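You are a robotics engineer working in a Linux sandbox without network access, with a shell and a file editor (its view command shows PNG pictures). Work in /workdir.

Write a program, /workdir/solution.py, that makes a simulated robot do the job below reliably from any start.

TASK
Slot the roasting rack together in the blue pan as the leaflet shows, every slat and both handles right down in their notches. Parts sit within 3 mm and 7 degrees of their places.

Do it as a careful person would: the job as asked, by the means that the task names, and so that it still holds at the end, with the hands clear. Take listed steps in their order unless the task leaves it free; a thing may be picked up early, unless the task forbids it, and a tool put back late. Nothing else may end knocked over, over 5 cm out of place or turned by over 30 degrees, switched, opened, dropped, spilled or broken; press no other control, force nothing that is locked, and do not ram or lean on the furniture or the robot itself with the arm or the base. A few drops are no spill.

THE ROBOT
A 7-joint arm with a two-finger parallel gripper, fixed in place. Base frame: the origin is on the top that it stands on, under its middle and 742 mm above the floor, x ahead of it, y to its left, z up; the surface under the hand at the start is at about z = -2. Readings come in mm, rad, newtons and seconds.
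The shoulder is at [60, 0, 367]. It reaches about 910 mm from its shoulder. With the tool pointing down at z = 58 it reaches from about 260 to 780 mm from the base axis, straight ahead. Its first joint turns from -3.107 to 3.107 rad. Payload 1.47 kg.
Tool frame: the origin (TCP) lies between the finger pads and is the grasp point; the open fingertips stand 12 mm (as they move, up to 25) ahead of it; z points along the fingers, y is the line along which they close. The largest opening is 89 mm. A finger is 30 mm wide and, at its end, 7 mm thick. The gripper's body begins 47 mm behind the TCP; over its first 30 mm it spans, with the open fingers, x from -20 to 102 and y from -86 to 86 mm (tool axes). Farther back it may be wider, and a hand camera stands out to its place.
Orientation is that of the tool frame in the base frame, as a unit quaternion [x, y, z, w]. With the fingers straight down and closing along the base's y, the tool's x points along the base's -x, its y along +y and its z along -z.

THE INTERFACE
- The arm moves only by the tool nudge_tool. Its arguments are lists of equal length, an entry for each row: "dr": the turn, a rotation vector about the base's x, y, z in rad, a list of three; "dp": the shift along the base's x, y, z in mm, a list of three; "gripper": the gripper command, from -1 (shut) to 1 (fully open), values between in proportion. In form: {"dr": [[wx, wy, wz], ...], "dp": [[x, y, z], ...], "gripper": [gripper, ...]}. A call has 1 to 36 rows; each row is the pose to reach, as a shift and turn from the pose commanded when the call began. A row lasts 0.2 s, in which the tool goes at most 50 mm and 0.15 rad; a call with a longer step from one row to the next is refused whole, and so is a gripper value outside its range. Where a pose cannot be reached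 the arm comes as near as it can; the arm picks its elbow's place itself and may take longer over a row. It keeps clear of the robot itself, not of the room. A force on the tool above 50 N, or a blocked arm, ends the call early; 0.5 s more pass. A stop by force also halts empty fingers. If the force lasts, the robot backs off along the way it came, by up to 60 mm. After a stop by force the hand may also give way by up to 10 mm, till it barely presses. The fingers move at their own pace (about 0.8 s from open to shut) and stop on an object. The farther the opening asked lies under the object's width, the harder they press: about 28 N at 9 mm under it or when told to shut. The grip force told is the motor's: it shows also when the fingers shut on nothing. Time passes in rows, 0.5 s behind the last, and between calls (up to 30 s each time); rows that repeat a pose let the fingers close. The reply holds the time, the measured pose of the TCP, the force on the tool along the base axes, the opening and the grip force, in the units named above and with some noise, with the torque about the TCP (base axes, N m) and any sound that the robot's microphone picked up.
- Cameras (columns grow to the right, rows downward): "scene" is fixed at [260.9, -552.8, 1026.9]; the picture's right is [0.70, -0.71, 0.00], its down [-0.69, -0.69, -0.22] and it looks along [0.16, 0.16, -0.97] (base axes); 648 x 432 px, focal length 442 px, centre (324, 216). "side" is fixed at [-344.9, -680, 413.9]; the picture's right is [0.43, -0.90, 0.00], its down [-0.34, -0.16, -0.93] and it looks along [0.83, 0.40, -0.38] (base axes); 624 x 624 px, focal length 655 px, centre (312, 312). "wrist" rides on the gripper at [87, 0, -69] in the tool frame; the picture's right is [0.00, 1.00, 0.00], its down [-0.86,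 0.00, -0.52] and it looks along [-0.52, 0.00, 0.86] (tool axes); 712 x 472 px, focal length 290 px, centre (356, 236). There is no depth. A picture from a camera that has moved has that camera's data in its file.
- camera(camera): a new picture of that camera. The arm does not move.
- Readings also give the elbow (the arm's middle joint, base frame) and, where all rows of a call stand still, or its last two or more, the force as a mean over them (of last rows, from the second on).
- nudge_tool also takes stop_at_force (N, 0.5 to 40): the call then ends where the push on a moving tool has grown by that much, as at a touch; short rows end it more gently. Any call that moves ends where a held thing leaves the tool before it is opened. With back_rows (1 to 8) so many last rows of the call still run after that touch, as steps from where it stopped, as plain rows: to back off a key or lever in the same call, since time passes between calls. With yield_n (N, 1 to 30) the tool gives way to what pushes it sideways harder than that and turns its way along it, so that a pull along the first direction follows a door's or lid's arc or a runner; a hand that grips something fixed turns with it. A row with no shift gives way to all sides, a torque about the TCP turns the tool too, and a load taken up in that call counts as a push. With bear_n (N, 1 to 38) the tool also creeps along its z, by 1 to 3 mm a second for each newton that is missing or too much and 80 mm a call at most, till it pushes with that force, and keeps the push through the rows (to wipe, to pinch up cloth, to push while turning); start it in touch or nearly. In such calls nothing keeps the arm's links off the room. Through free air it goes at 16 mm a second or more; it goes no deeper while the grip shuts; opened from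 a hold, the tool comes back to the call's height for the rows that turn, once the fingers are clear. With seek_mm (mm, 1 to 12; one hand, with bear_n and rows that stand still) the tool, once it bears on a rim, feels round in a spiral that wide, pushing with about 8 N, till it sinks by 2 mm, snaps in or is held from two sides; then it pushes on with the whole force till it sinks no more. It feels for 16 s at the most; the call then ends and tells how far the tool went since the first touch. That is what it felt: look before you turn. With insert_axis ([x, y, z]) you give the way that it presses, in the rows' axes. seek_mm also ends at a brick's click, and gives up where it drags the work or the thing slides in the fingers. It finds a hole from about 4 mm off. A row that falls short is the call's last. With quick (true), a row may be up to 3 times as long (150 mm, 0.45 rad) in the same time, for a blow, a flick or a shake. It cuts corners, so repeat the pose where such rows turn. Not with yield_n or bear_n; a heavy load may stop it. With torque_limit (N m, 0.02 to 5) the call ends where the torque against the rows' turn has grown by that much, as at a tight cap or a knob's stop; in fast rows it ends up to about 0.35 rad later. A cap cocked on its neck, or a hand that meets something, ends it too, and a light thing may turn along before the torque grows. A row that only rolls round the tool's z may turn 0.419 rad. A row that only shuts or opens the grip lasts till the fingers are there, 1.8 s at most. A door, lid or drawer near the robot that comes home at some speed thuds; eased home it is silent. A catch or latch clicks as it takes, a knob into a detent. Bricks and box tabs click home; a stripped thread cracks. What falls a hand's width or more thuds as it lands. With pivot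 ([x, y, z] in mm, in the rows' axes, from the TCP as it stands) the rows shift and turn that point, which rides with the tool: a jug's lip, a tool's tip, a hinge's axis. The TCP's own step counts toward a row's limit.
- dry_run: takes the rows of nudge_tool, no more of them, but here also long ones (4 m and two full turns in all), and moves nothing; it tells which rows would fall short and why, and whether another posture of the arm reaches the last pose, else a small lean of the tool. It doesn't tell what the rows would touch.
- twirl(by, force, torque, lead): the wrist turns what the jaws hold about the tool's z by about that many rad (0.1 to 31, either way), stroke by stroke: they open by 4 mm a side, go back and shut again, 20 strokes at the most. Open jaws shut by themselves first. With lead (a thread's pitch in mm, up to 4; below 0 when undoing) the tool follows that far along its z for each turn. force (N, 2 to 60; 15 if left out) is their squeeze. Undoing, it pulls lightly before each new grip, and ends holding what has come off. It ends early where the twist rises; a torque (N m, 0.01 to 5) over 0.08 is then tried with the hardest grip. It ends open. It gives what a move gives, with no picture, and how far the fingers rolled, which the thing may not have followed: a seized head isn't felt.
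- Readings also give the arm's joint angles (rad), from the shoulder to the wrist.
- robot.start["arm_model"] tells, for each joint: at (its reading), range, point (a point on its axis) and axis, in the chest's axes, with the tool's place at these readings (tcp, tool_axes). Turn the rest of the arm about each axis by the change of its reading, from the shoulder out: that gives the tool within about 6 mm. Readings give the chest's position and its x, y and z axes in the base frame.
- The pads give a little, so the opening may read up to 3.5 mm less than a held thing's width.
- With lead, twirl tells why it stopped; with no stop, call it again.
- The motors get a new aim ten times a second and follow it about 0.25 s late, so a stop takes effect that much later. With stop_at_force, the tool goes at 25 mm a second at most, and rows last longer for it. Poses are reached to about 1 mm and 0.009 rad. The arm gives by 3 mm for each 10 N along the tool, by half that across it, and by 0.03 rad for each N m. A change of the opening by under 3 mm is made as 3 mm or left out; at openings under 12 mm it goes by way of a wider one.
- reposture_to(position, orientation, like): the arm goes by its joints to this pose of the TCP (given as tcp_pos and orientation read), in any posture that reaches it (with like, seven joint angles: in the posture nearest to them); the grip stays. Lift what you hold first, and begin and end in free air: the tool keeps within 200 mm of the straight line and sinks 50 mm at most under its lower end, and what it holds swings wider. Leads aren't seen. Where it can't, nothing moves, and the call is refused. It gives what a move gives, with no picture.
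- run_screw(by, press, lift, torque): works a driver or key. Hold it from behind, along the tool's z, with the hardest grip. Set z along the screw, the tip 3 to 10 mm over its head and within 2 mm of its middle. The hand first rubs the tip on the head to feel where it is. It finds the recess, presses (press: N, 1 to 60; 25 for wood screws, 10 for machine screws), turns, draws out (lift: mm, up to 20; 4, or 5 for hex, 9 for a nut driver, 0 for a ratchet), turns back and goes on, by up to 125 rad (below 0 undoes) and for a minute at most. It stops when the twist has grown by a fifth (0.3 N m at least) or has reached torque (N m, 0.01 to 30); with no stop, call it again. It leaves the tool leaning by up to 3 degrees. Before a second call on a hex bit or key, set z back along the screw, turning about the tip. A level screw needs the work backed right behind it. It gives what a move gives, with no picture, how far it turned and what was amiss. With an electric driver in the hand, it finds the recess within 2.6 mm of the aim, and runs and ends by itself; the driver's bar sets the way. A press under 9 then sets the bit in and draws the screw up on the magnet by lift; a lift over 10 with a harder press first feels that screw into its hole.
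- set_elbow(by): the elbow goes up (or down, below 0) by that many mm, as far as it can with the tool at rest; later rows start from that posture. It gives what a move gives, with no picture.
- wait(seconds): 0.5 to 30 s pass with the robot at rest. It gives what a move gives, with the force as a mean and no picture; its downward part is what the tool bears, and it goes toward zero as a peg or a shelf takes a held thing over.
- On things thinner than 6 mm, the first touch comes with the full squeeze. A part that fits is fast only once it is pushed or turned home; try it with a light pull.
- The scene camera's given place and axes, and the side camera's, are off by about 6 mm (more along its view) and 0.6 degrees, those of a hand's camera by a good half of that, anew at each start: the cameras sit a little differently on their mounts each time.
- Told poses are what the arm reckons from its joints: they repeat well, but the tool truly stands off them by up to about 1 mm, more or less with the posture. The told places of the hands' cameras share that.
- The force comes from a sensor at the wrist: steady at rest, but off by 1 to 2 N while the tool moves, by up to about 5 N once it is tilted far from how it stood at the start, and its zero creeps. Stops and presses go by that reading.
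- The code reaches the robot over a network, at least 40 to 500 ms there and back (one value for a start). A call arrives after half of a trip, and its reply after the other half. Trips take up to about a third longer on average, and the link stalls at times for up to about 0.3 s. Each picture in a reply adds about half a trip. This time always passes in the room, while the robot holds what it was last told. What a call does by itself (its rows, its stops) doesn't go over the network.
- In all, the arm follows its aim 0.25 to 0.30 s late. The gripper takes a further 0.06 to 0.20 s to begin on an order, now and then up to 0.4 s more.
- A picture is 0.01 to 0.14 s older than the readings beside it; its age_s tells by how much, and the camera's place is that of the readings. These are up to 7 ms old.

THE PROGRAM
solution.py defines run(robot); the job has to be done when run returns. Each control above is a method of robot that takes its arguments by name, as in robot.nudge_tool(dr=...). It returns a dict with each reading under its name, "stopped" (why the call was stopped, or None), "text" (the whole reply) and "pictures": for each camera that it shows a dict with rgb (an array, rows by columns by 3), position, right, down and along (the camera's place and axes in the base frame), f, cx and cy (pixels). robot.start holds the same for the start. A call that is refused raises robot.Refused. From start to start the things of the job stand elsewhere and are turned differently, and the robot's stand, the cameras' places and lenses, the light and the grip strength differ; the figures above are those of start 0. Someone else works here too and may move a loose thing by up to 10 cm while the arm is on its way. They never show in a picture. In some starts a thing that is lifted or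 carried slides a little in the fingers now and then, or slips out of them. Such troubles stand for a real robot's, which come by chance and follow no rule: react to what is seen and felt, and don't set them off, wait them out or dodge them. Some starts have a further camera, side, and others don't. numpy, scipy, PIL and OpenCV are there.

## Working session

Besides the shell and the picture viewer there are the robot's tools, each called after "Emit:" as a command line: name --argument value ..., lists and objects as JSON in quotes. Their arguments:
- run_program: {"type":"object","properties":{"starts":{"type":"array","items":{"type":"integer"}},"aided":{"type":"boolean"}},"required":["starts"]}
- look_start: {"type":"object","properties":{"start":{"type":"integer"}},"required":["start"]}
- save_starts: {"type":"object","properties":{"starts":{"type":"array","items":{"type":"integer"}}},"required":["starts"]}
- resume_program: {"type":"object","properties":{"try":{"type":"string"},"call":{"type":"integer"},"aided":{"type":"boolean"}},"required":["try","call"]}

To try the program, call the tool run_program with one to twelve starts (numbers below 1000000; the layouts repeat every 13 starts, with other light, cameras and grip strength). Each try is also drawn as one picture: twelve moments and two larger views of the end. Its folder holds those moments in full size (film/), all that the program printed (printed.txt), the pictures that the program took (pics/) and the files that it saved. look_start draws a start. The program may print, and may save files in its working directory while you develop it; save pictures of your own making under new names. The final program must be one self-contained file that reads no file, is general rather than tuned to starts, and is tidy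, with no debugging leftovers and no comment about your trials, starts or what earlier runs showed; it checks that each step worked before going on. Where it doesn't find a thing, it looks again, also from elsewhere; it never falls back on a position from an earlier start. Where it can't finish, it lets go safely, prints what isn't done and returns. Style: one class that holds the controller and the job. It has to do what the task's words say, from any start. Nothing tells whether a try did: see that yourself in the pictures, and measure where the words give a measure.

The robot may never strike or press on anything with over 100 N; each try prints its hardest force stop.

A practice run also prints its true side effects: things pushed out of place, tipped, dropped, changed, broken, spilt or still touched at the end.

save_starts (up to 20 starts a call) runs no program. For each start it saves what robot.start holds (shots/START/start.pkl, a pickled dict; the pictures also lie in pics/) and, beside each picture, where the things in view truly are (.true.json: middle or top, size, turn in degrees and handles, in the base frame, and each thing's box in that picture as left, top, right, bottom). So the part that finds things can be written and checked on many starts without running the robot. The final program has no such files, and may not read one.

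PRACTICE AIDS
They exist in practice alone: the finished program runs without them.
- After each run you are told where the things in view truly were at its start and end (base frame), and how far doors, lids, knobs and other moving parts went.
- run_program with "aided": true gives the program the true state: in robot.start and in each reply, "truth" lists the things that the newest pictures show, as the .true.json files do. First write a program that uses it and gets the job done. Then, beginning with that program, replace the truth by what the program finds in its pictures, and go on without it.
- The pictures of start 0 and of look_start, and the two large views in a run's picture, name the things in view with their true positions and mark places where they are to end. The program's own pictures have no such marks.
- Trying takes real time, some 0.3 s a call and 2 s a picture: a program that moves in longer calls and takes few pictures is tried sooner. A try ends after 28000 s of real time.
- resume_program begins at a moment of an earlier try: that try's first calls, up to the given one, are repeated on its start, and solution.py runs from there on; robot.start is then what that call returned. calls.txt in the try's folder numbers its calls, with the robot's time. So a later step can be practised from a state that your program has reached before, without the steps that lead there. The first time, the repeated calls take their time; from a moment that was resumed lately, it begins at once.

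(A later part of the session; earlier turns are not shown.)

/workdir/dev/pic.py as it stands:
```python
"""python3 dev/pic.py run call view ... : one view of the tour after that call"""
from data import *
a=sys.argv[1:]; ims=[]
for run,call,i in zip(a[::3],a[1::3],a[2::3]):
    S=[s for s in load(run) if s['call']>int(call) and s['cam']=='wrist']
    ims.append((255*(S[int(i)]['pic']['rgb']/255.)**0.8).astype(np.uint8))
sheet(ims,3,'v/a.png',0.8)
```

View /workdir/v/a.png

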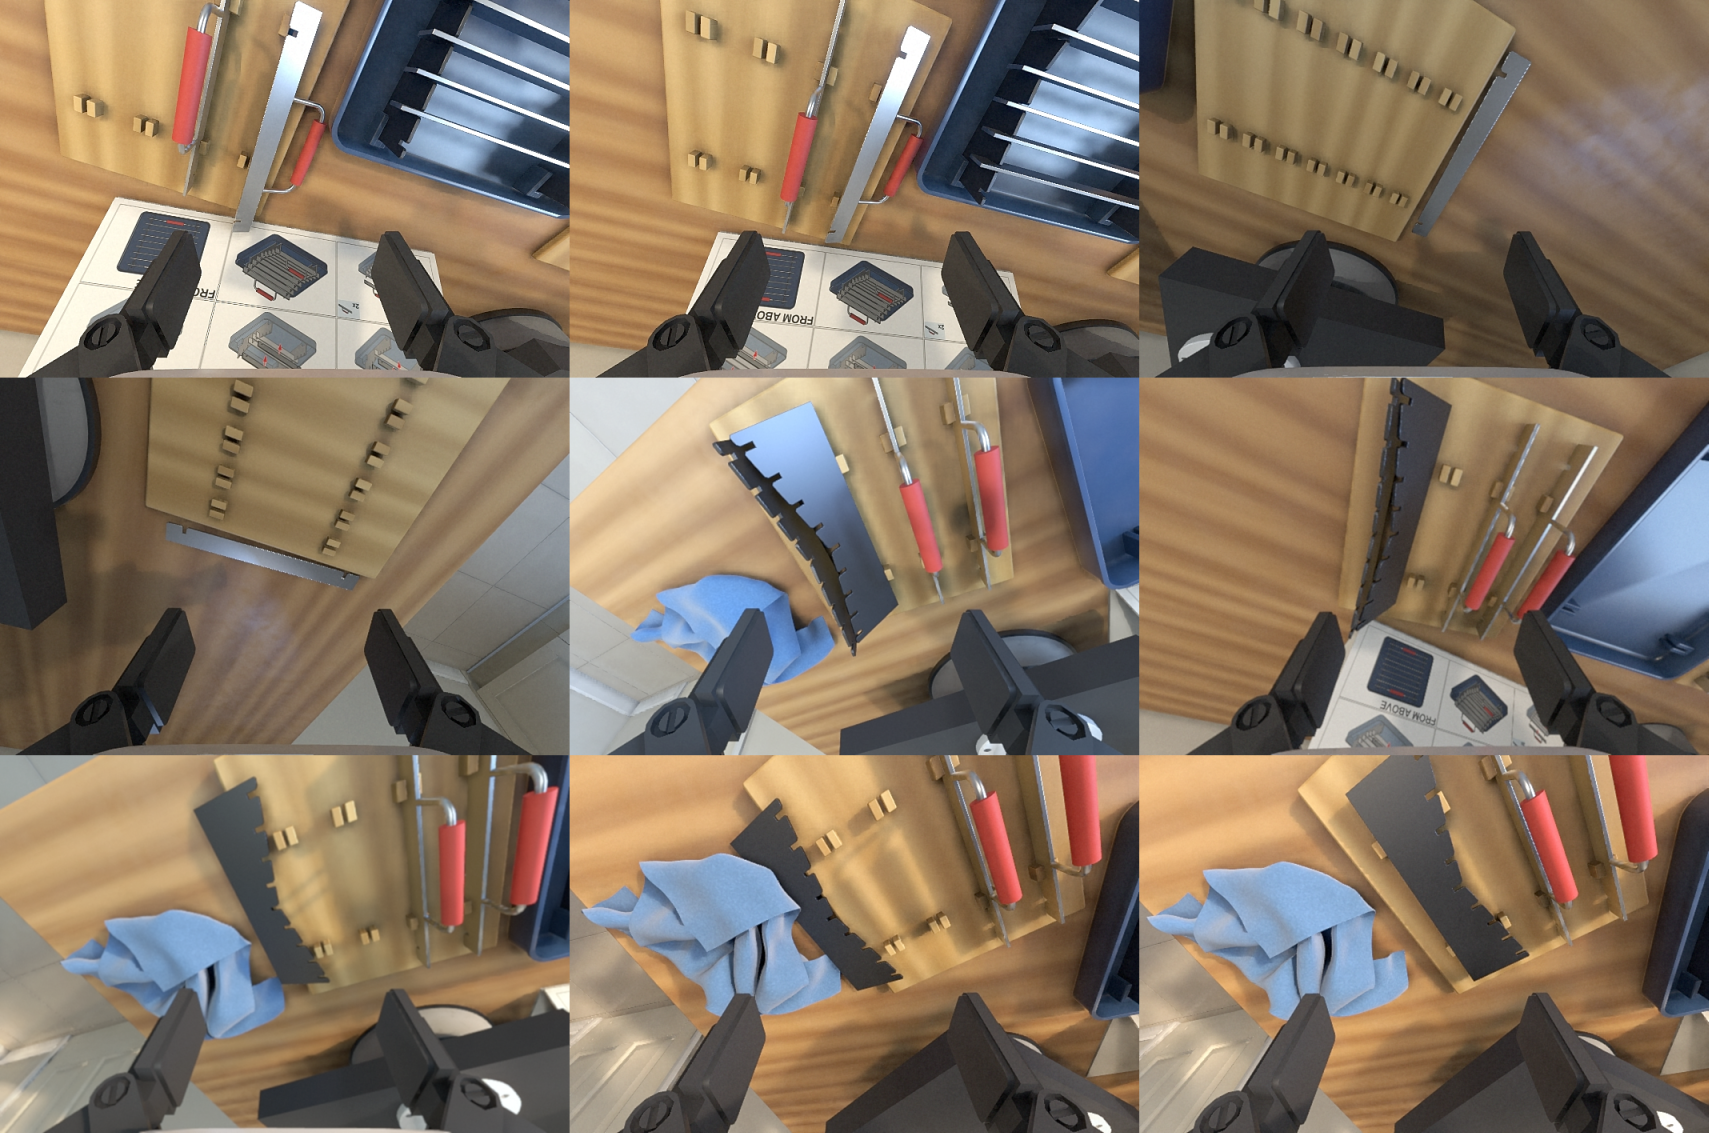

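```bash
cd /workdir && for r in runs/01[56]_* runs/020_*; do grep -E " regrip | flipped | STOP.*limit| place | holder " $r/log.txt | sed -E 's/^ *([0-9]+) +[0-9.]+/\1/; s/stopped in row.*limit at//; s/\(the read.*//' | grep -B2 -E "flipped" | grep -v -e '--' | tr '\n' ';' | sed -E "s/(flipped[^;]*);/\1\n/g" | sed "s|^|${r#runs/} |"; done | cut -c1-170; dev/lg 020_start18 440 530 | grep -v -E "SEARCH|outlined|trace" | tail -32;  dev/lg 020_start19 480 | grep -E "DROP|seize|roll|gap|pressed|STOP|part err|wiggle"
```

```text
015_start10 14 holder slat board [337.48 -167.58 36.45] 44.35;30 STOP  58 N ;35 flipped 0.45 3.30 [2.30 2.50 -0.10]
016_start3 219 holder slat board [71.88 -335.93 31.22] 6.75;228 regrip -0.92 3.10 [2.10 0.40 2.00];233 flipped 2.70 [1.70 0.70 2.10]
016_start3 287 holder slat board [124.51 -330.18 31.15] 7.33;295 regrip -1.05 22.10 [-0.10 -0.20 0.60];300 flipped 2.70 [-4.10 0.30 3.10]
016_start6 147 regrip 0.11 44.90 [0.30 0.20 -0.20];152 STOP  50 N ;152 flipped 2.70 [0.00 0.10 -2.40]
016_start7 83 holder pan [319.31 92.04 24.23] 30.10;92 regrip 0.17 44.70 [0.10 0.20 -0.20];97 flipped 3.30 [2.00 -3.50 7.30]
020_start11 131 place [292.40 -389.14 17.20] 9.44;140 regrip 0.10 44.60 [0.30 -0.20 0.30];145 flipped 2.90 [2.90 0.50 8.50]
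020_start11 231 place [716.93 -250.40 27.57] 41.09;240 regrip -0.07 21.60 [-0.50 0.10 1.50];245 flipped 2.90 [1.60 0.40 2.20]
020_start12 229 place [224.55 -283.79 35.58] 20.71;239 regrip 0.02 21.90 [0.00 -0.70 -0.10];244 flipped 3.20 [3.10 0.50 1.60]
020_start15 192 place [657.87 -316.00 28.98] 4.94;201 regrip 0.12 21.50 [0.10 -0.30 0.50];206 flipped 3.30 [-1.40 0.50 3.60]
020_start15 296 place [658.87 -317.00 28.98] 4.07;305 regrip 0.02 21.50 [0.40 -0.40 0.80];310 flipped 3.00 [-2.50 0.10 2.80]
020_start18 179 place [728.25 -234.91 27.87] 64.58;188 regrip 0.33 21.80 [-0.10 0.10 -0.40];193 flipped 3.20 [-4.20 0.50 3.80]
020_start18 369 place [727.25 -234.91 27.87] 14.35;378 regrip 0.43 21.80 [-0.10 -0.50 -0.30];383 flipped 2.90 [-1.70 -1.00 1.20]
020_start18 423 place [146.76 -293.38 27.87] 8.97;432 regrip -0.07 22.10 [-0.30 -0.50 -0.10];437 flipped 2.90 [2.10 -1.10 1.60]
020_start19 141 place [394.57 92.01 20.87] 9.05;150 regrip 0.13 45.10 [0.30 -0.20 1.10];155 flipped 26.50 [-5.60 7.00 28.00]
020_start19 387 place [417.88 -162.99 31.28] 1.90;396 regrip 0.02 21.90 [0.00 -0.10 0.70];401 flipped 2.70 [0.40 2.90 2.80]
020_start20 114 regrip 0.26 45.20 [-0.10 -0.50 -0.10];119 STOP  76 N ;119 flipped 0.00 [-0.50 -0.10 -0.10]
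020_start20 243 place [144.84 360.64 29.77] 4.71;252 regrip 0.63 45.20 [0.00 -0.20 0.20];257 flipped 0.00 [-0.70 -0.40 8.40]
020_start8 121 place [337.42 87.73 31.74] 4.95;130 regrip 0.26 45.20 [-0.40 -0.20 0.20];135 flipped 10.60 [0.60 11.30 21.50]
020_start8 377 regrip 0.36 45.20 [0.70 0.00 0.80];382 STOP  50 N ;382 flipped 3.30 [1.50 -4.60 0.10]
020_start9 245 place [199.40 677.09 36.87] 4.75;254 regrip 0.33 21.70 [0.10 0.50 0.40];259 flipped 3.20 [-1.10 -4.50 4.00]
020_start9 301 place [314.81 126.72 36.87] 2.59;309 regrip 0.23 22.00 [0.20 0.00 0.30];314 flipped 3.20 [0.30 -3.40 3.40]
452 TRUE seat [0.35 -0.45 -0.69] 0 pan [-0.66 1.99]
452 === PART 9 handle
454 lean 0.20
457 grip 13.4 [-0.60 -0.10 0.20] [-0.30 -0.23 -0.10]
466 first gap -0.22
472 pressed -0.62
475 pressed -0.12
476 TRUE seat [0.24 0.06 -0.62] 0 pan [-0.15 -0.13]
476 === PART 10 handle
478 lean 0.40
481 grip 13.4 [-0.10 -0.60 0] [0.24 -0.18 0.30]
484 TRUE SHIFT [-1.49 0.02 27.2 3] 13.4
484 !! DROP handle 
485 TRUE SHIFT [-0.30 8.31 118.8 3] 41.6
486 !! slipped handle
496 TRUE part err [-0.44 -0.08 0.44] yaw 0.73 tilt 3.35 3 z 44
496 seize [636.4 -251.6 61.5] [0 0 0] 22 0 -3.35 20 2.74
499 down [0.45 -0.46 -0.04] [0.70 -0.60 -0.30]
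500 shut 13.4 [0.60 -0.60 -0.10]
504 roll -1.72 2.56
505 TRUE SHIFT [-0.20 1.01 31.4 2] 13.4
511 first gap 13.9
512 TRUE SHIFT [-0.15 1.61 30.6 4] 13.4
514 !! wiggle 3 13.9 12.9
515 TRUE SHIFT [-0.68 4.14 29.3 10] 13.4
516 !! wiggle 5 12.9 11.1
517 TRUE SHIFT [-0.81 6.28 28.7 15] 13.4
518 !! wiggle 5 11.1 9.48
519 TRUE SHIFT [-0.53 8.13 28.4 19] 13.4
520 !! wiggle 5 9.48 7.18
521 TRUE SHIFT [-0.25 9.89 27.5 21] 13.4
522 !! wiggle 5 7.18 6.48
482 pressed -0.59
491 !! DROP handle 
501 TRUE part err [-0.17 -0.58 1.48] yaw 0.46 tilt 0.40 0 z 45.6
501 seize [500.6 366.2 66.6] [-0.02 -0.18 0] 22 0 -0.36 20 1.64
509 roll 7.05 2.22
517 roll -2.41 2.85
524 first gap 3.08
526 !! wiggle 3 3.08 2.68
533 pressed -0.12
536 !! pressed -4.32
545 TRUE part err [-0.11 -0.23 1.33] yaw 0.43 tilt 8.23 7 z 83.5
545 seize [303.9 166 104.2] [-0.18 4.58 0] 22 0 -3.64 20 5.83
553 roll 10.6 2.82
562 roll -0.17 3.10
569 first gap 3.88
571 !! wiggle 3 3.88 3.68
578 pressed -0.22
582 pressed -0.22
591 !! DROP handle 
601 TRUE part err [0.89 -0.10 0.78] yaw -0.05 tilt 101.2 99 z 25.9
601 seize [494.5 357.8 32.4] [0.46 3.74 0] 22 0 -101.3 4.02 39.7
620 STOP stopped in row 2: the held thing left the tool; the commanded pose is now the measured one
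630 TRUE part err [-0.45 -0.87 1.38] yaw 0.38 tilt 126.5 129 z 25.5
630 seize [552.2 176.5 20.2] [3.30 0.31 0] 22 0 -126.6 5.54 44.3
637 STOP stopped in row 4: the held thing left the tool; the commanded pose is now the measured one
645 TRUE part err [-0.24 -0.66 1.53] yaw 0.43 tilt 134.7 136 z 25.7
645 seize [548.4 191.3 20.7] [-0.13 4.58 0] 19.5 0 -130.2 2.35 57.1
674 roll -19.6 0.58
684 roll -23.3 0.59
694 roll -19 0.62
704 roll -24.5 0.56
```

```bash
cd /workdir && cat dev/tr.py; python3 dev/tr.py 020_start19 150 157 plate; python3 dev/tr.py 020_start8 130 137 plate;  python3 dev/tr.py 020_start20 114 121 plate; python3 dev/tr.py 020_start11 140 146 plate; python3 dev/tr.py 020_start19 503 510 handle; python3 dev/tr.py 020_start19 606 621 handle
```

```text
"""python3 dev/tr.py run from to kind: true pose of nearest part in tool frame per call"""
from off import *
T=pickle.load(open(glob.glob(f'runs/{sys.argv[1]}*')[0]+'/truths.pkl','rb'))
for c,tcp,q,op,f,tq,tr in T:
    if not int(sys.argv[2])<=c<=int(sys.argv[3]): continue
    rot=Rotation.from_quat(q).as_matrix(); tcp=np.array(tcp)
    ps=[t for t in tr if t['name'].endswith(sys.argv[4])]
    if not ps: continue
    t=min(ps,key=lambda t:np.linalg.norm((t['centre']-tcp)@rot*[.3,1,1]))
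    pan=[p for p in tr if 'pan' in p['name']]
    rp=((np.array(t['centre'])-pan[0]['centre'])@rot).round(1)[:2] if pan else ''
    print(c,tcp.round(1),op,((t['centre']-tcp)@rot).round(1),t['tilt'],t['foot_top_z'],rp,(f@rot).round(1),(tq@rot).round(3))
150 [394.6  81.2  22.4] 45.1 [ 1.1 10.2  2.4] 90 [18.0, 21.0] [ 1.3 98.1] [ 0.3  0.2 -1.1] [ 0.048 -0.269 -0.01 ]
151 [394.6  92.3  22.8] 45.1 [ 1.1 10.3  2.8] 90 [18.0, 22.0] [ 1.6 87.1] [ 0.4  0.3 -0.4] [ 0.072 -0.068  0.   ]
152 [395.6  92.8  25.4] 49.1 [-0.6 -0.2 11.4] 64 [-2.0, 30.0] [ 0.9 76. ] [ 0.1 -1.3 -4.1] [ 0.183 -0.105  0.011]
153 [395.7  93.8  24.8] 49.7 [-0.8  0.9 10.8] 64 [-2.0, 30.0] [ 0.6 76. ] [-1.7 -2.1 -9.5] [ 0.315 -0.16  -0.017]
154 [396.6  85.1  26.1] 50.5 [-0.6 -2.8 10.1] 61 [-2.0, 33.0] [ 1.3 81. ] [ -0.7  -5.3 -12.1] [ 0.438 -0.225  0.017]
155 [398.3  87.   32.6] 26.5 [-0.5  2.4 14.5] 55 [-2.0, 39.0] [ 3.2 83.9] [ -5.1  -8.  -27.8] [ 0.851 -0.302 -0.014]
156 [399.4  88.3  38.9] 32.1 [ 2.1  9.8 10.5] 28 [-2.0, 58.0] [ 7.4 89.5] [ 0.3  0.6 -0.2] [ 0.022 -0.06  -0.007]
157 [394.7  81.5  74.4] 32.1 [ 5.4 -6.5 58.4] 61 [-2.0, 33.0] [ 6.2 81.2] [0.2 0.1 0. ] [ 0.021 -0.05  -0.01 ]
130 [336.4  76.5  33.3] 45.2 [-0.  10.6 10.3] 90 [21.0, 24.0] [  14.  -355.8] [-0.4  0.3 -0.2] [0.017 0.129 0.01 ]
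131 [338.   87.9  33.7] 45.2 [ 0.3  9.9 10.7] 90 [22.0, 25.0] [  14.4 -368. ] [-0.1  0.2 -0.4] [ 0.048 -0.016  0.   ]
132 [337.9  87.8  33.7] 48.8 [ 0.  -8.3 19.7] 66 [-1.0, 30.0] [  14.  -386.1] [ 0.   0.1 -0.4] [ 0.009 -0.011  0.   ]
133 [337.7  88.3  32.1] 49.2 [  0.2 -15.9  21.1] 70 [-3.0, 24.0] [  14.  -394.2] [ 0.   0.2 -3.5] [-0.042 -0.015  0.02 ]
134 [336.7  79.3  33. ] 51.5 [  0.2 -23.5  22.4] 69 [-3.0, 25.0] [  14.9 -393. ] [ 0.2 -8.2 -8.3] [ 0.45  -0.027  0.032]
135 [337.7  80.4  37.6] 10.6 [ 0.3 -7.  25.8] 68 [-2.0, 25.0] [  19.6 -377.7] [ -0.6 -11.9 -21.2] [ 0.511 -0.034 -0.147]
136 [337.8  80.5  39.3] 16.5 [ 0.8 -9.8 29.6] 70 [-3.0, 24.0] [  21.7 -380.6] [ 0.1  0.1 -0. ] [ 0.009 -0.011  0.   ]
137 [335.5  73.3  85.9] 16.5 [  2.  -18.1  75.9] 70 [-3.0, 24.0] [  14.9 -381.3] [ 0.2  0.6 -0.5] [ 0.087 -0.032  0.   ]
114 [153.5 356.5  31.5] 45.2 [-0.4 10.5 10.5] 90 [19.0, 22.0] [ 206.6 -327.2] [-0.5  0.1  0.1] [ 0.     0.152 -0.001]
115 [142.9 360.5  31.7] 45.2 [-0.1 11.1 10.7] 90 [19.0, 23.0] [ 206.3 -337.9] [0.  0.1 0.1] [ 0.018 -0.008  0.   ]
116 [142.8 360.3  31.6] 48.8 [  0.6 -13.   20.6] 66 [-5.0, 26.0] [ 206.8 -362.1] [-0.1  0.2 -0. ] [ 0.017  0.014 -0.   ]
117 [142.9 360.7  30.1] 49.1 [  0.3 -15.3  21.1] 69 [-5.0, 23.0] [ 207.  -364.3] [-1.1  0.2 -3.1] [-0.07   0.041  0.03 ]
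118 [151.6 357.5  31.7] 51.1 [ -0.2 -24.1  23.1] 69 [-5.0, 23.0] [ 208.  -363.6] [-1.2 -7.3 -8.3] [ 0.389 -0.057  0.032]
119 [149.1 358.8  35. ] 0.0 [ -0.2 -23.2  27.6] 71 [-5.0, 21.0] [ 207.1 -366.3] [-0.3 -0.4  0.1] [-0.03   0.057  0.009]
120 [149.2 359.2  34.7] 12.9 [ -0.6 -30.8  29.4] 74 [-5.0, 17.0] [ 207.1 -373.9] [-0.1  0.1 -0. ] [ 0.013  0.005 -0.   ]
121 [149.9 359.1  90.3] 12.9 [ -0.8 -30.1  85.1] 74 [-5.0, 17.0] [ 207.1 -373.9] [-0.   0.2 -0. ] [ 0.026  0.01  -0.   ]
140 [ 281.2 -390.3   19.3] 44.6 [-0.3 10.2  3.3] 90 [14.0, 17.0] [ 0.7 98.5] [ 0.2 -0.3 -0.3] [-0.014  0.039  0.03 ]
141 [ 293.  -389.    19.2] 44.6 [ 0.  10.1  3.2] 90 [14.0, 17.0] [ 0.8 86.5] [ 0.4 -0.2 -0.6] [ 0.023  0.073 -0.   ]
142 [ 292.9 -389.    19.1] 47.5 [-0.5  4.9  7.1] 60 [-6.0, 30.0] [ 0.3 81.4] [ 0.5  0.2 -0.1] [ 0.037 -0.077  0.   ]
143 [ 293.  -389.3   17.7] 47.5 [-0.8  4.9  5.7] 60 [-6.0, 30.0] [ 0.3 81.4] [-0.3 -0.2 -2.2] [-0.001 -0.091  0.02 ]
144 [ 284.1 -390.2   17.5] 47.9 [-0.5  3.1  1.5] 52 [-6.0, 38.0] [ 0.6 88.4] [ 0.2 -2.9 -3. ] [ 0.039 -0.097  0.03 ]
145 [ 285.3 -391.4   20.7] 2.9 [-0.4  0.2 -6.3] 1 [-6.0, 60.0] [ 0.8 84.4] [-0.2 -3.  -8.5] [0.12  0.002 0.   ]
146 [ 284.9 -389.6   20.5] 2.9 [-0.6 -0.1 -6.5] 0 [-6.0, 60.0] [-1.1 84.3] [0.2 0.5 1.4] [0.031 0.093 0.03 ]
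503 [500.1 366.2 101.2] 21.6 [ 0.6 -0.9 62.2] 0 [6.0, 71.0] [  88.1 -208.6] [-0.5 -0.2 -0. ] [-0.026  0.043 -0.02 ]
504 [500.9 366.2  66.7] 21.6 [-0.1 -0.8 27.7] 0 [6.0, 71.0] [  88.1 -208.6] [-0.4 -0.1 -0.2] [-0.026  0.043 -0.02 ]
505 [500.5 366.   66. ] 13.5 [ 0.3 -1.  27. ] 1 [7.0, 72.0] [  87.7 -208.8] [-0.4 -0.2 -0.1] [-0.035  0.054 -0.02 ]
506 [501.8 376.3  78.4] 13.5 [ 0.4  3.3 27.4] 7 [17.0, 84.0] [  88.6 -214.8] [-0.5  0.1  1.3] [-0.005  0.051 -0.01 ]
507 [501.3 375.7 128.5] 13.5 [-0.1  2.7 27.5] 7 [68.0, 134.0] [  87.3 -214.8] [-0.4 -0.2  1.5] [-0.025  0.053 -0.01 ]
508 [501.5 376.5 172.8] 13.5 [ 0.4  3.8 27.8] 7 [112.0, 179.0] [ 165.9 -163.4] [-0.3 -0.3  1.4] [-0.05   0.026 -0.01 ]
510 [270.7 173.2 144.4] 13.5 [ 0.7  3.4 27.4] 7 [83.0, 150.0] [   9.5 -118.9] [ 0.2 -0.4  1.2] [-0.039 -0.041 -0.01 ]
606 [494.7 358.   44.2] 14.0 [  3.2 -25.5  15.9] 97 [17.0, 40.0] [  77.8 -226.7] [-0.6 -0.3  1.2] [-0.09   0.092 -0.004]
607 [494.4 357.9  94.2] 14.0 [  3.5 -25.7  15.9] 97 [67.0, 89.0] [  74.5 -226.5] [-0.7 -0.3  1.2] [-0.087  0.112 -0.004]
608 [551.9 180.8 123.2] 14.0 [  3.5 -25.9  15.3] 63 [69.0, 123.0] [ 12.4 168.3] [ 0.2 -1.   0.6] [-0.039 -0.034 -0.023]
609 [551.7 181.3  83. ] 14.0 [  3.  -25.6  15.2] 63 [29.0, 83.0] [ 12.3 145.7] [ 0.3 -0.8  0.3] [-0.009 -0.053 -0.012]
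610 [543.2 180.2  83.7] 14.0 [  4.  -25.7  15.9] 63 [29.0, 83.0] [ 13.5 138.8] [-0.4  1.4  1.9] [-0.11  -0.14   0.147]
611 [540.4 180.7  89.1] 14.0 [  3.6 -25.3  17.4] 61 [36.0, 86.0] [ 13.2 140.9] [0.3 0.9 1. ] [-0.11  -0.083  0.149]
612 [539.  180.8  94.2] 14.0 [  4.5 -25.9  20.2] 59 [40.0, 87.0] [ 13.9 141.9] [0.5 2.1 2.3] [-0.182  0.038  0.067]
613 [537.  180.6  99.6] 14.0 [  3.6 -25.1  24. ] 54 [42.0, 91.0] [ 13.1 143. ] [0.8 2.5 2.4] [-0.27  -0.041  0.024]
614 [534.1 180.7 104.6] 14.0 [  3.6 -24.1  28.4] 48 [41.0, 96.0] [ 12.5 142.3] [-0.2  3.1  1.7] [-0.27  -0.068  0.09 ]
615 [529.1 181.  108.2] 14.0 [  3.2 -22.2  33.6] 41 [39.0, 99.0] [ 12.9 139.2] [0.1 2.9 1.3] [-0.269 -0.07   0.027]
616 [525.4 180.4 112.2] 14.0 [  3.8 -20.6  37.8] 35 [39.0, 101.0] [ 13.2 136. ] [0.1 2.8 1.4] [-0.289 -0.066  0.021]
617 [519.9 180.1 114.3] 14.0 [  3.9 -16.8  42.5] 27 [36.0, 102.0] [ 13.2 131.6] [0.2 0.8 0.9] [-0.179 -0.026 -0.038]
618 [516.6 179.5 116.5] 13.5 [  2.7 -13.7  45.7] 22 [34.0, 103.0] [ 11.  128.1] [ 0.3 -1.1  1. ] [-0.089 -0.057 -0.031]
619 [512.7 179.2 119.3] 13.5 [  3.7 -10.9  48.2] 17 [36.0, 104.0] [ 12.4 123.7] [ 0.5 -0.1  0.9] [-0.119 -0.039 -0.027]
620 [507.4 179.  120.6] 0.0 [ -1.8  11.9 100.2] 126 [-3.0, 47.0] [  6.7 136.5] [ 0.3 -0.7 -0.5] [-0.089 -0.051 -0.015]
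621 [507.6 178.9 159.8] 88.8 [-21.9   9.2 140.8] 129 [-13.0, 51.0] [-113.1   79.4] [ 0.8 -0.1 -0.4] [-0.011 -0.111 -0.01 ]
```

```bash
cd /workdir && python3 dev/tr.py 020_start18 497 514 handle; python3 dev/tr.py 020_start18 463 468 handle; dev/lg 020_start9 315 | grep -v -E "SEARCH|outlined" | head -20; grep -A12 "^ *31[4-9] " runs/020_start9/log.txt | grep -E "rim|find" | head -12;  dev/lg 020_start12 330 400 | grep -E "DROP|shove|part err"; dev/lg 020_start17 100 150 | grep -E "DROP|shove|part err|seize|shut|STOP|place|down"
```

```text
497 [ 636.5 -250.8  130.7] 22.1 [ 1.1 -1.9 95.7] 3 [2.0, 68.0] [ -32.4 -251.6] [ 0.6 -0.2  0. ] [-0.05  -0.115 -0.001]
498 [ 636.3 -251.9   97. ] 22.1 [ 0.1 -1.9 62. ] 3 [2.0, 68.0] [ -32.4 -251.7] [ 0.5 -0.5  0.4] [-0.073 -0.087 -0.   ]
499 [ 636.9 -252.1   61.6] 22.1 [-0.1 -1.2 26.6] 3 [2.0, 68.0] [ -32.4 -251.7] [ 0.7 -0.6  0.3] [-0.11  -0.12  -0.001]
500 [ 636.7 -252.    61.5] 13.4 [-0.  -1.4 26.5] 3 [2.0, 68.0] [ -33.7 -251.4] [ 0.6 -0.6  0.1] [-0.102 -0.109  0.159]
501 [ 652.2 -250.2   72.9] 13.4 [-0.2  0.1 26.9] 1 [13.0, 79.0] [ -34.7 -265.6] [0.1 1.4 2.3] [-0.115 -0.07   0.08 ]
502 [ 651.8 -250.   123.5] 13.4 [ 0.  -0.3 26.5] 0 [63.0, 130.0] [ -34.  -265.5] [ 0.6 -0.6  2. ] [-0.091 -0.108 -0.   ]
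503 [ 652.7 -249.9  207.6] 13.4 [-0.2  0.6 26.6] 0 [147.0, 214.0] [  72.1 -257.8] [ 0.8 -0.4  1.6] [-0.069 -0.127 -0.   ]
505 [ 495.1 -331.8  149.4] 13.4 [-0.2  1.  31.4] 2 [85.0, 151.0] [ 54.8 -92. ] [ 0.3 -0.3  1.6] [-0.043 -0.065 -0.   ]
507 [ 481.  -281.2  144.8] 13.4 [-0.5  0.8 30.8] 2 [81.0, 147.0] [  1.9 -93.1] [ 0.6 -0.   1.3] [-0.003 -0.095 -0.   ]
508 [ 480.7 -281.6  144.7] 13.4 [ 0.1  0.7 30.7] 2 [81.0, 147.0] [  2.8 -92.8] [ 0.6 -0.2  1.5] [-0.044 -0.097 -0.   ]
509 [ 480.9 -281.5  120.9] 13.4 [-0.8  0.9 30.9] 1 [57.0, 123.0] [  1.7 -93.9] [ 0.7 -0.1  2. ] [-0.022 -0.1    0.001]
510 [ 481.3 -281.8  113.1] 13.4 [-1.2  1.1 31.1] 1 [49.0, 115.0] [  1.8 -93.6] [-0.   0.1 -0. ] [-0.044  0.008  0.03 ]
511 [ 481.4 -281.9  113.1] 13.4 [-0.1  0.6 31.1] 1 [49.0, 115.0] [  3.1 -94.5] [ 0.1  0.1 -0.3] [-0.01  -0.003 -0.   ]
512 [ 480.5 -281.7  112.6] 13.4 [-0.1  1.6 30.6] 4 [49.0, 115.0] [  2.2 -92.4] [ 0.2  0.8 -3.5] [-0.135 -0.144  0.04 ]
513 [ 480.4 -282.   112.1] 13.4 [-0.7  2.4 30.1] 5 [49.0, 115.0] [  1.9 -91.4] [-0.1  0.4  1. ] [-0.082 -0.076  0.05 ]
514 [ 480.9 -281.7  112.1] 13.4 [-0.6  3.  30.1] 5 [49.0, 115.0] [  2.1 -91.6] [ 0.2 -0.   0.7] [-0.069 -0.083  0.02 ]
463 [ 298.2 -333.4  143.8] 13.4 [-1.4 -0.2 25.8] 1 [85.0, 151.0] [-1.5 95.6] [0.6 0.1 1.7] [ 0.01  -0.102  0.   ]
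464 [ 298.6 -333.3  121. ] 13.4 [-1.4  0.2 26. ] 1 [62.0, 128.0] [-1.5 95.6] [ 0.6 -0.   1.3] [-0.012 -0.098  0.   ]
465 [ 298.1 -334.4   98.9] 13.4 [-1.2 -0.3 25.9] 1 [40.0, 105.0] [-0.7 95.8] [-0.3  0.1 -0.5] [-0.06  -0.112  0.09 ]
466 [ 298.2 -334.4   98.9] 13.4 [-1.3 -0.2 25.9] 0 [40.0, 105.0] [-0.6 95.9] [ 0.   0.9 -4. ] [-0.02  -0.319  0.06 ]
467 [ 298. -334.   99.] 13.4 [-1.8 -0.6 26. ] 0 [40.0, 105.0] [-1.5 95.6] [ 1.4  0.4 -2.4] [ 0.001 -0.282  0.05 ]
468 [ 298.1 -334.3   98.9] 13.4 [-1.2 -0.3 25.9] 0 [40.0, 105.0] [-0.6 95.9] [ 1.4  0.5 -2.5] [ 0.016 -0.298  0.05 ]
332 TRUE seat [0.21 -24.3 -5.83] 0 pan [0.34 0.23]
332 place [170.7 653.5 36.9] 35.4
342 === REARRANGE
344 slide plate board [178.9 534.9 79.7] [217.3 769.2 79.7] [[0.37 -0.05 0] 1.50] 14
348 hold 13.7 [-0.30 0.70 0]
351 slid 13.7 [-1.90 -5.20 3.30] [-0.23 -0.06 0.01] [-0.39 3.03 -1.71]
352 relaxed [0.10 1.80 -0.10] [-0.49 2.03 -1.61]
358 slide pan [205.7 467.1 44.4] [214.2 669.5 44.4] [[0 0 0] 1.21] 4
362 hold 3.20 [0.10 -0.40 0.10]
365 slid 2.90 [-1.10 -11.4 5.10] [-0.08 -0.03 -0.08] [0.99 0.94 -0.20]
366 relaxed [0.90 2.20 -0.10] [0.99 0.64 -0.20]
372 slide slat board [299.7 70.9 41.4] [265.6 252.3 41.4] [[0 0 0] 0.09] 3
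376 hold 3.20 [0.10 0.30 0.30]
379 slid 2.90 [2.50 -9.70 8.60] [-0.17 0.02 0.05] [0.78 -2.29 -2.60]
380 relaxed [0.10 -0.10 0] [1.08 -3.09 -0.60]
384 === REARRANGE
 318  566.9 rim [213.58 321.00 1.62 0.21] [0 40] 41 0.15
 320  568.4 find pan [214.49 319.72 1.63] 0.99
 320  568.4 rim [213.64 323.93 1.63 0.17] [30 59] 91 0.09
 322  569.9 rim [213.93 321.84 1.63 0.40] [0 39] 39 0.14
 324  571.4 find pan [215.64 318.93 1.63] 1.01
 324  571.4 rim [213.78 323.80 1.63 0.16] [30 59] 91 0.09
 326  573.0 rim [214.11 322.22 1.63 0.52] [0 39] 39 0.10
 328  574.5 find pan [213.78 319.80 1.64] 0.99
330 !! DROP handle 
342 TRUE part err [-0.09 -0.61 2.97] yaw -0.10 tilt 67 71 z 36.8
342 !! shove [79 0 -0.23] 52.4
357 TRUE part err [-0.20 -0.87 3.01] yaw -0.11 tilt 66.4 71 z 36.9
357 !! shove [79 0 0.15] 43.4
372 TRUE part err [-0.26 -1.25 2.51] yaw -0.13 tilt 69.6 74 z 36.4
372 !! shove [-75.4 -2.34 -23.1] 71.6
385 TRUE part err [-0.17 -0.39 2.65] yaw -0.13 tilt 80.1 84 z 29.5
117 !! DROP plate far
127 TRUE part err [-0.67 -0.14 0.10] yaw 0.53 tilt 90.6 90 z 37.2
127 seize [407.7 -353.3 48.7] [-0.10 0 0] 58.6 -23 -90.6 7 19.7
130 down [0.13 0.05 0.20] [0.40 -0.40 0.10]
131 shut 50.4 [0.70 -0.80 -0.10]
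133 place [370 -430.7 22.2] 22
134 STOP stopped in row 9: the held thing left the tool; the commanded pose is now the measured one
134 place [397 -389.3 24.6] 6.59
```

```bash
cd /workdir && rm -f v/*; python3 dev/pic.py 020_start18 501 0 020_start9 316 0 020_start12 $(grep "DROP handle" runs/020_start12/log.txt | awk '{print $1}') 1 020_start19 665 0 020_start18 530 1 020_start17 $(grep "DROP plate far" runs/020_start17/log.txt | awk '{print $1}') 1
```

```text
(no output)
```

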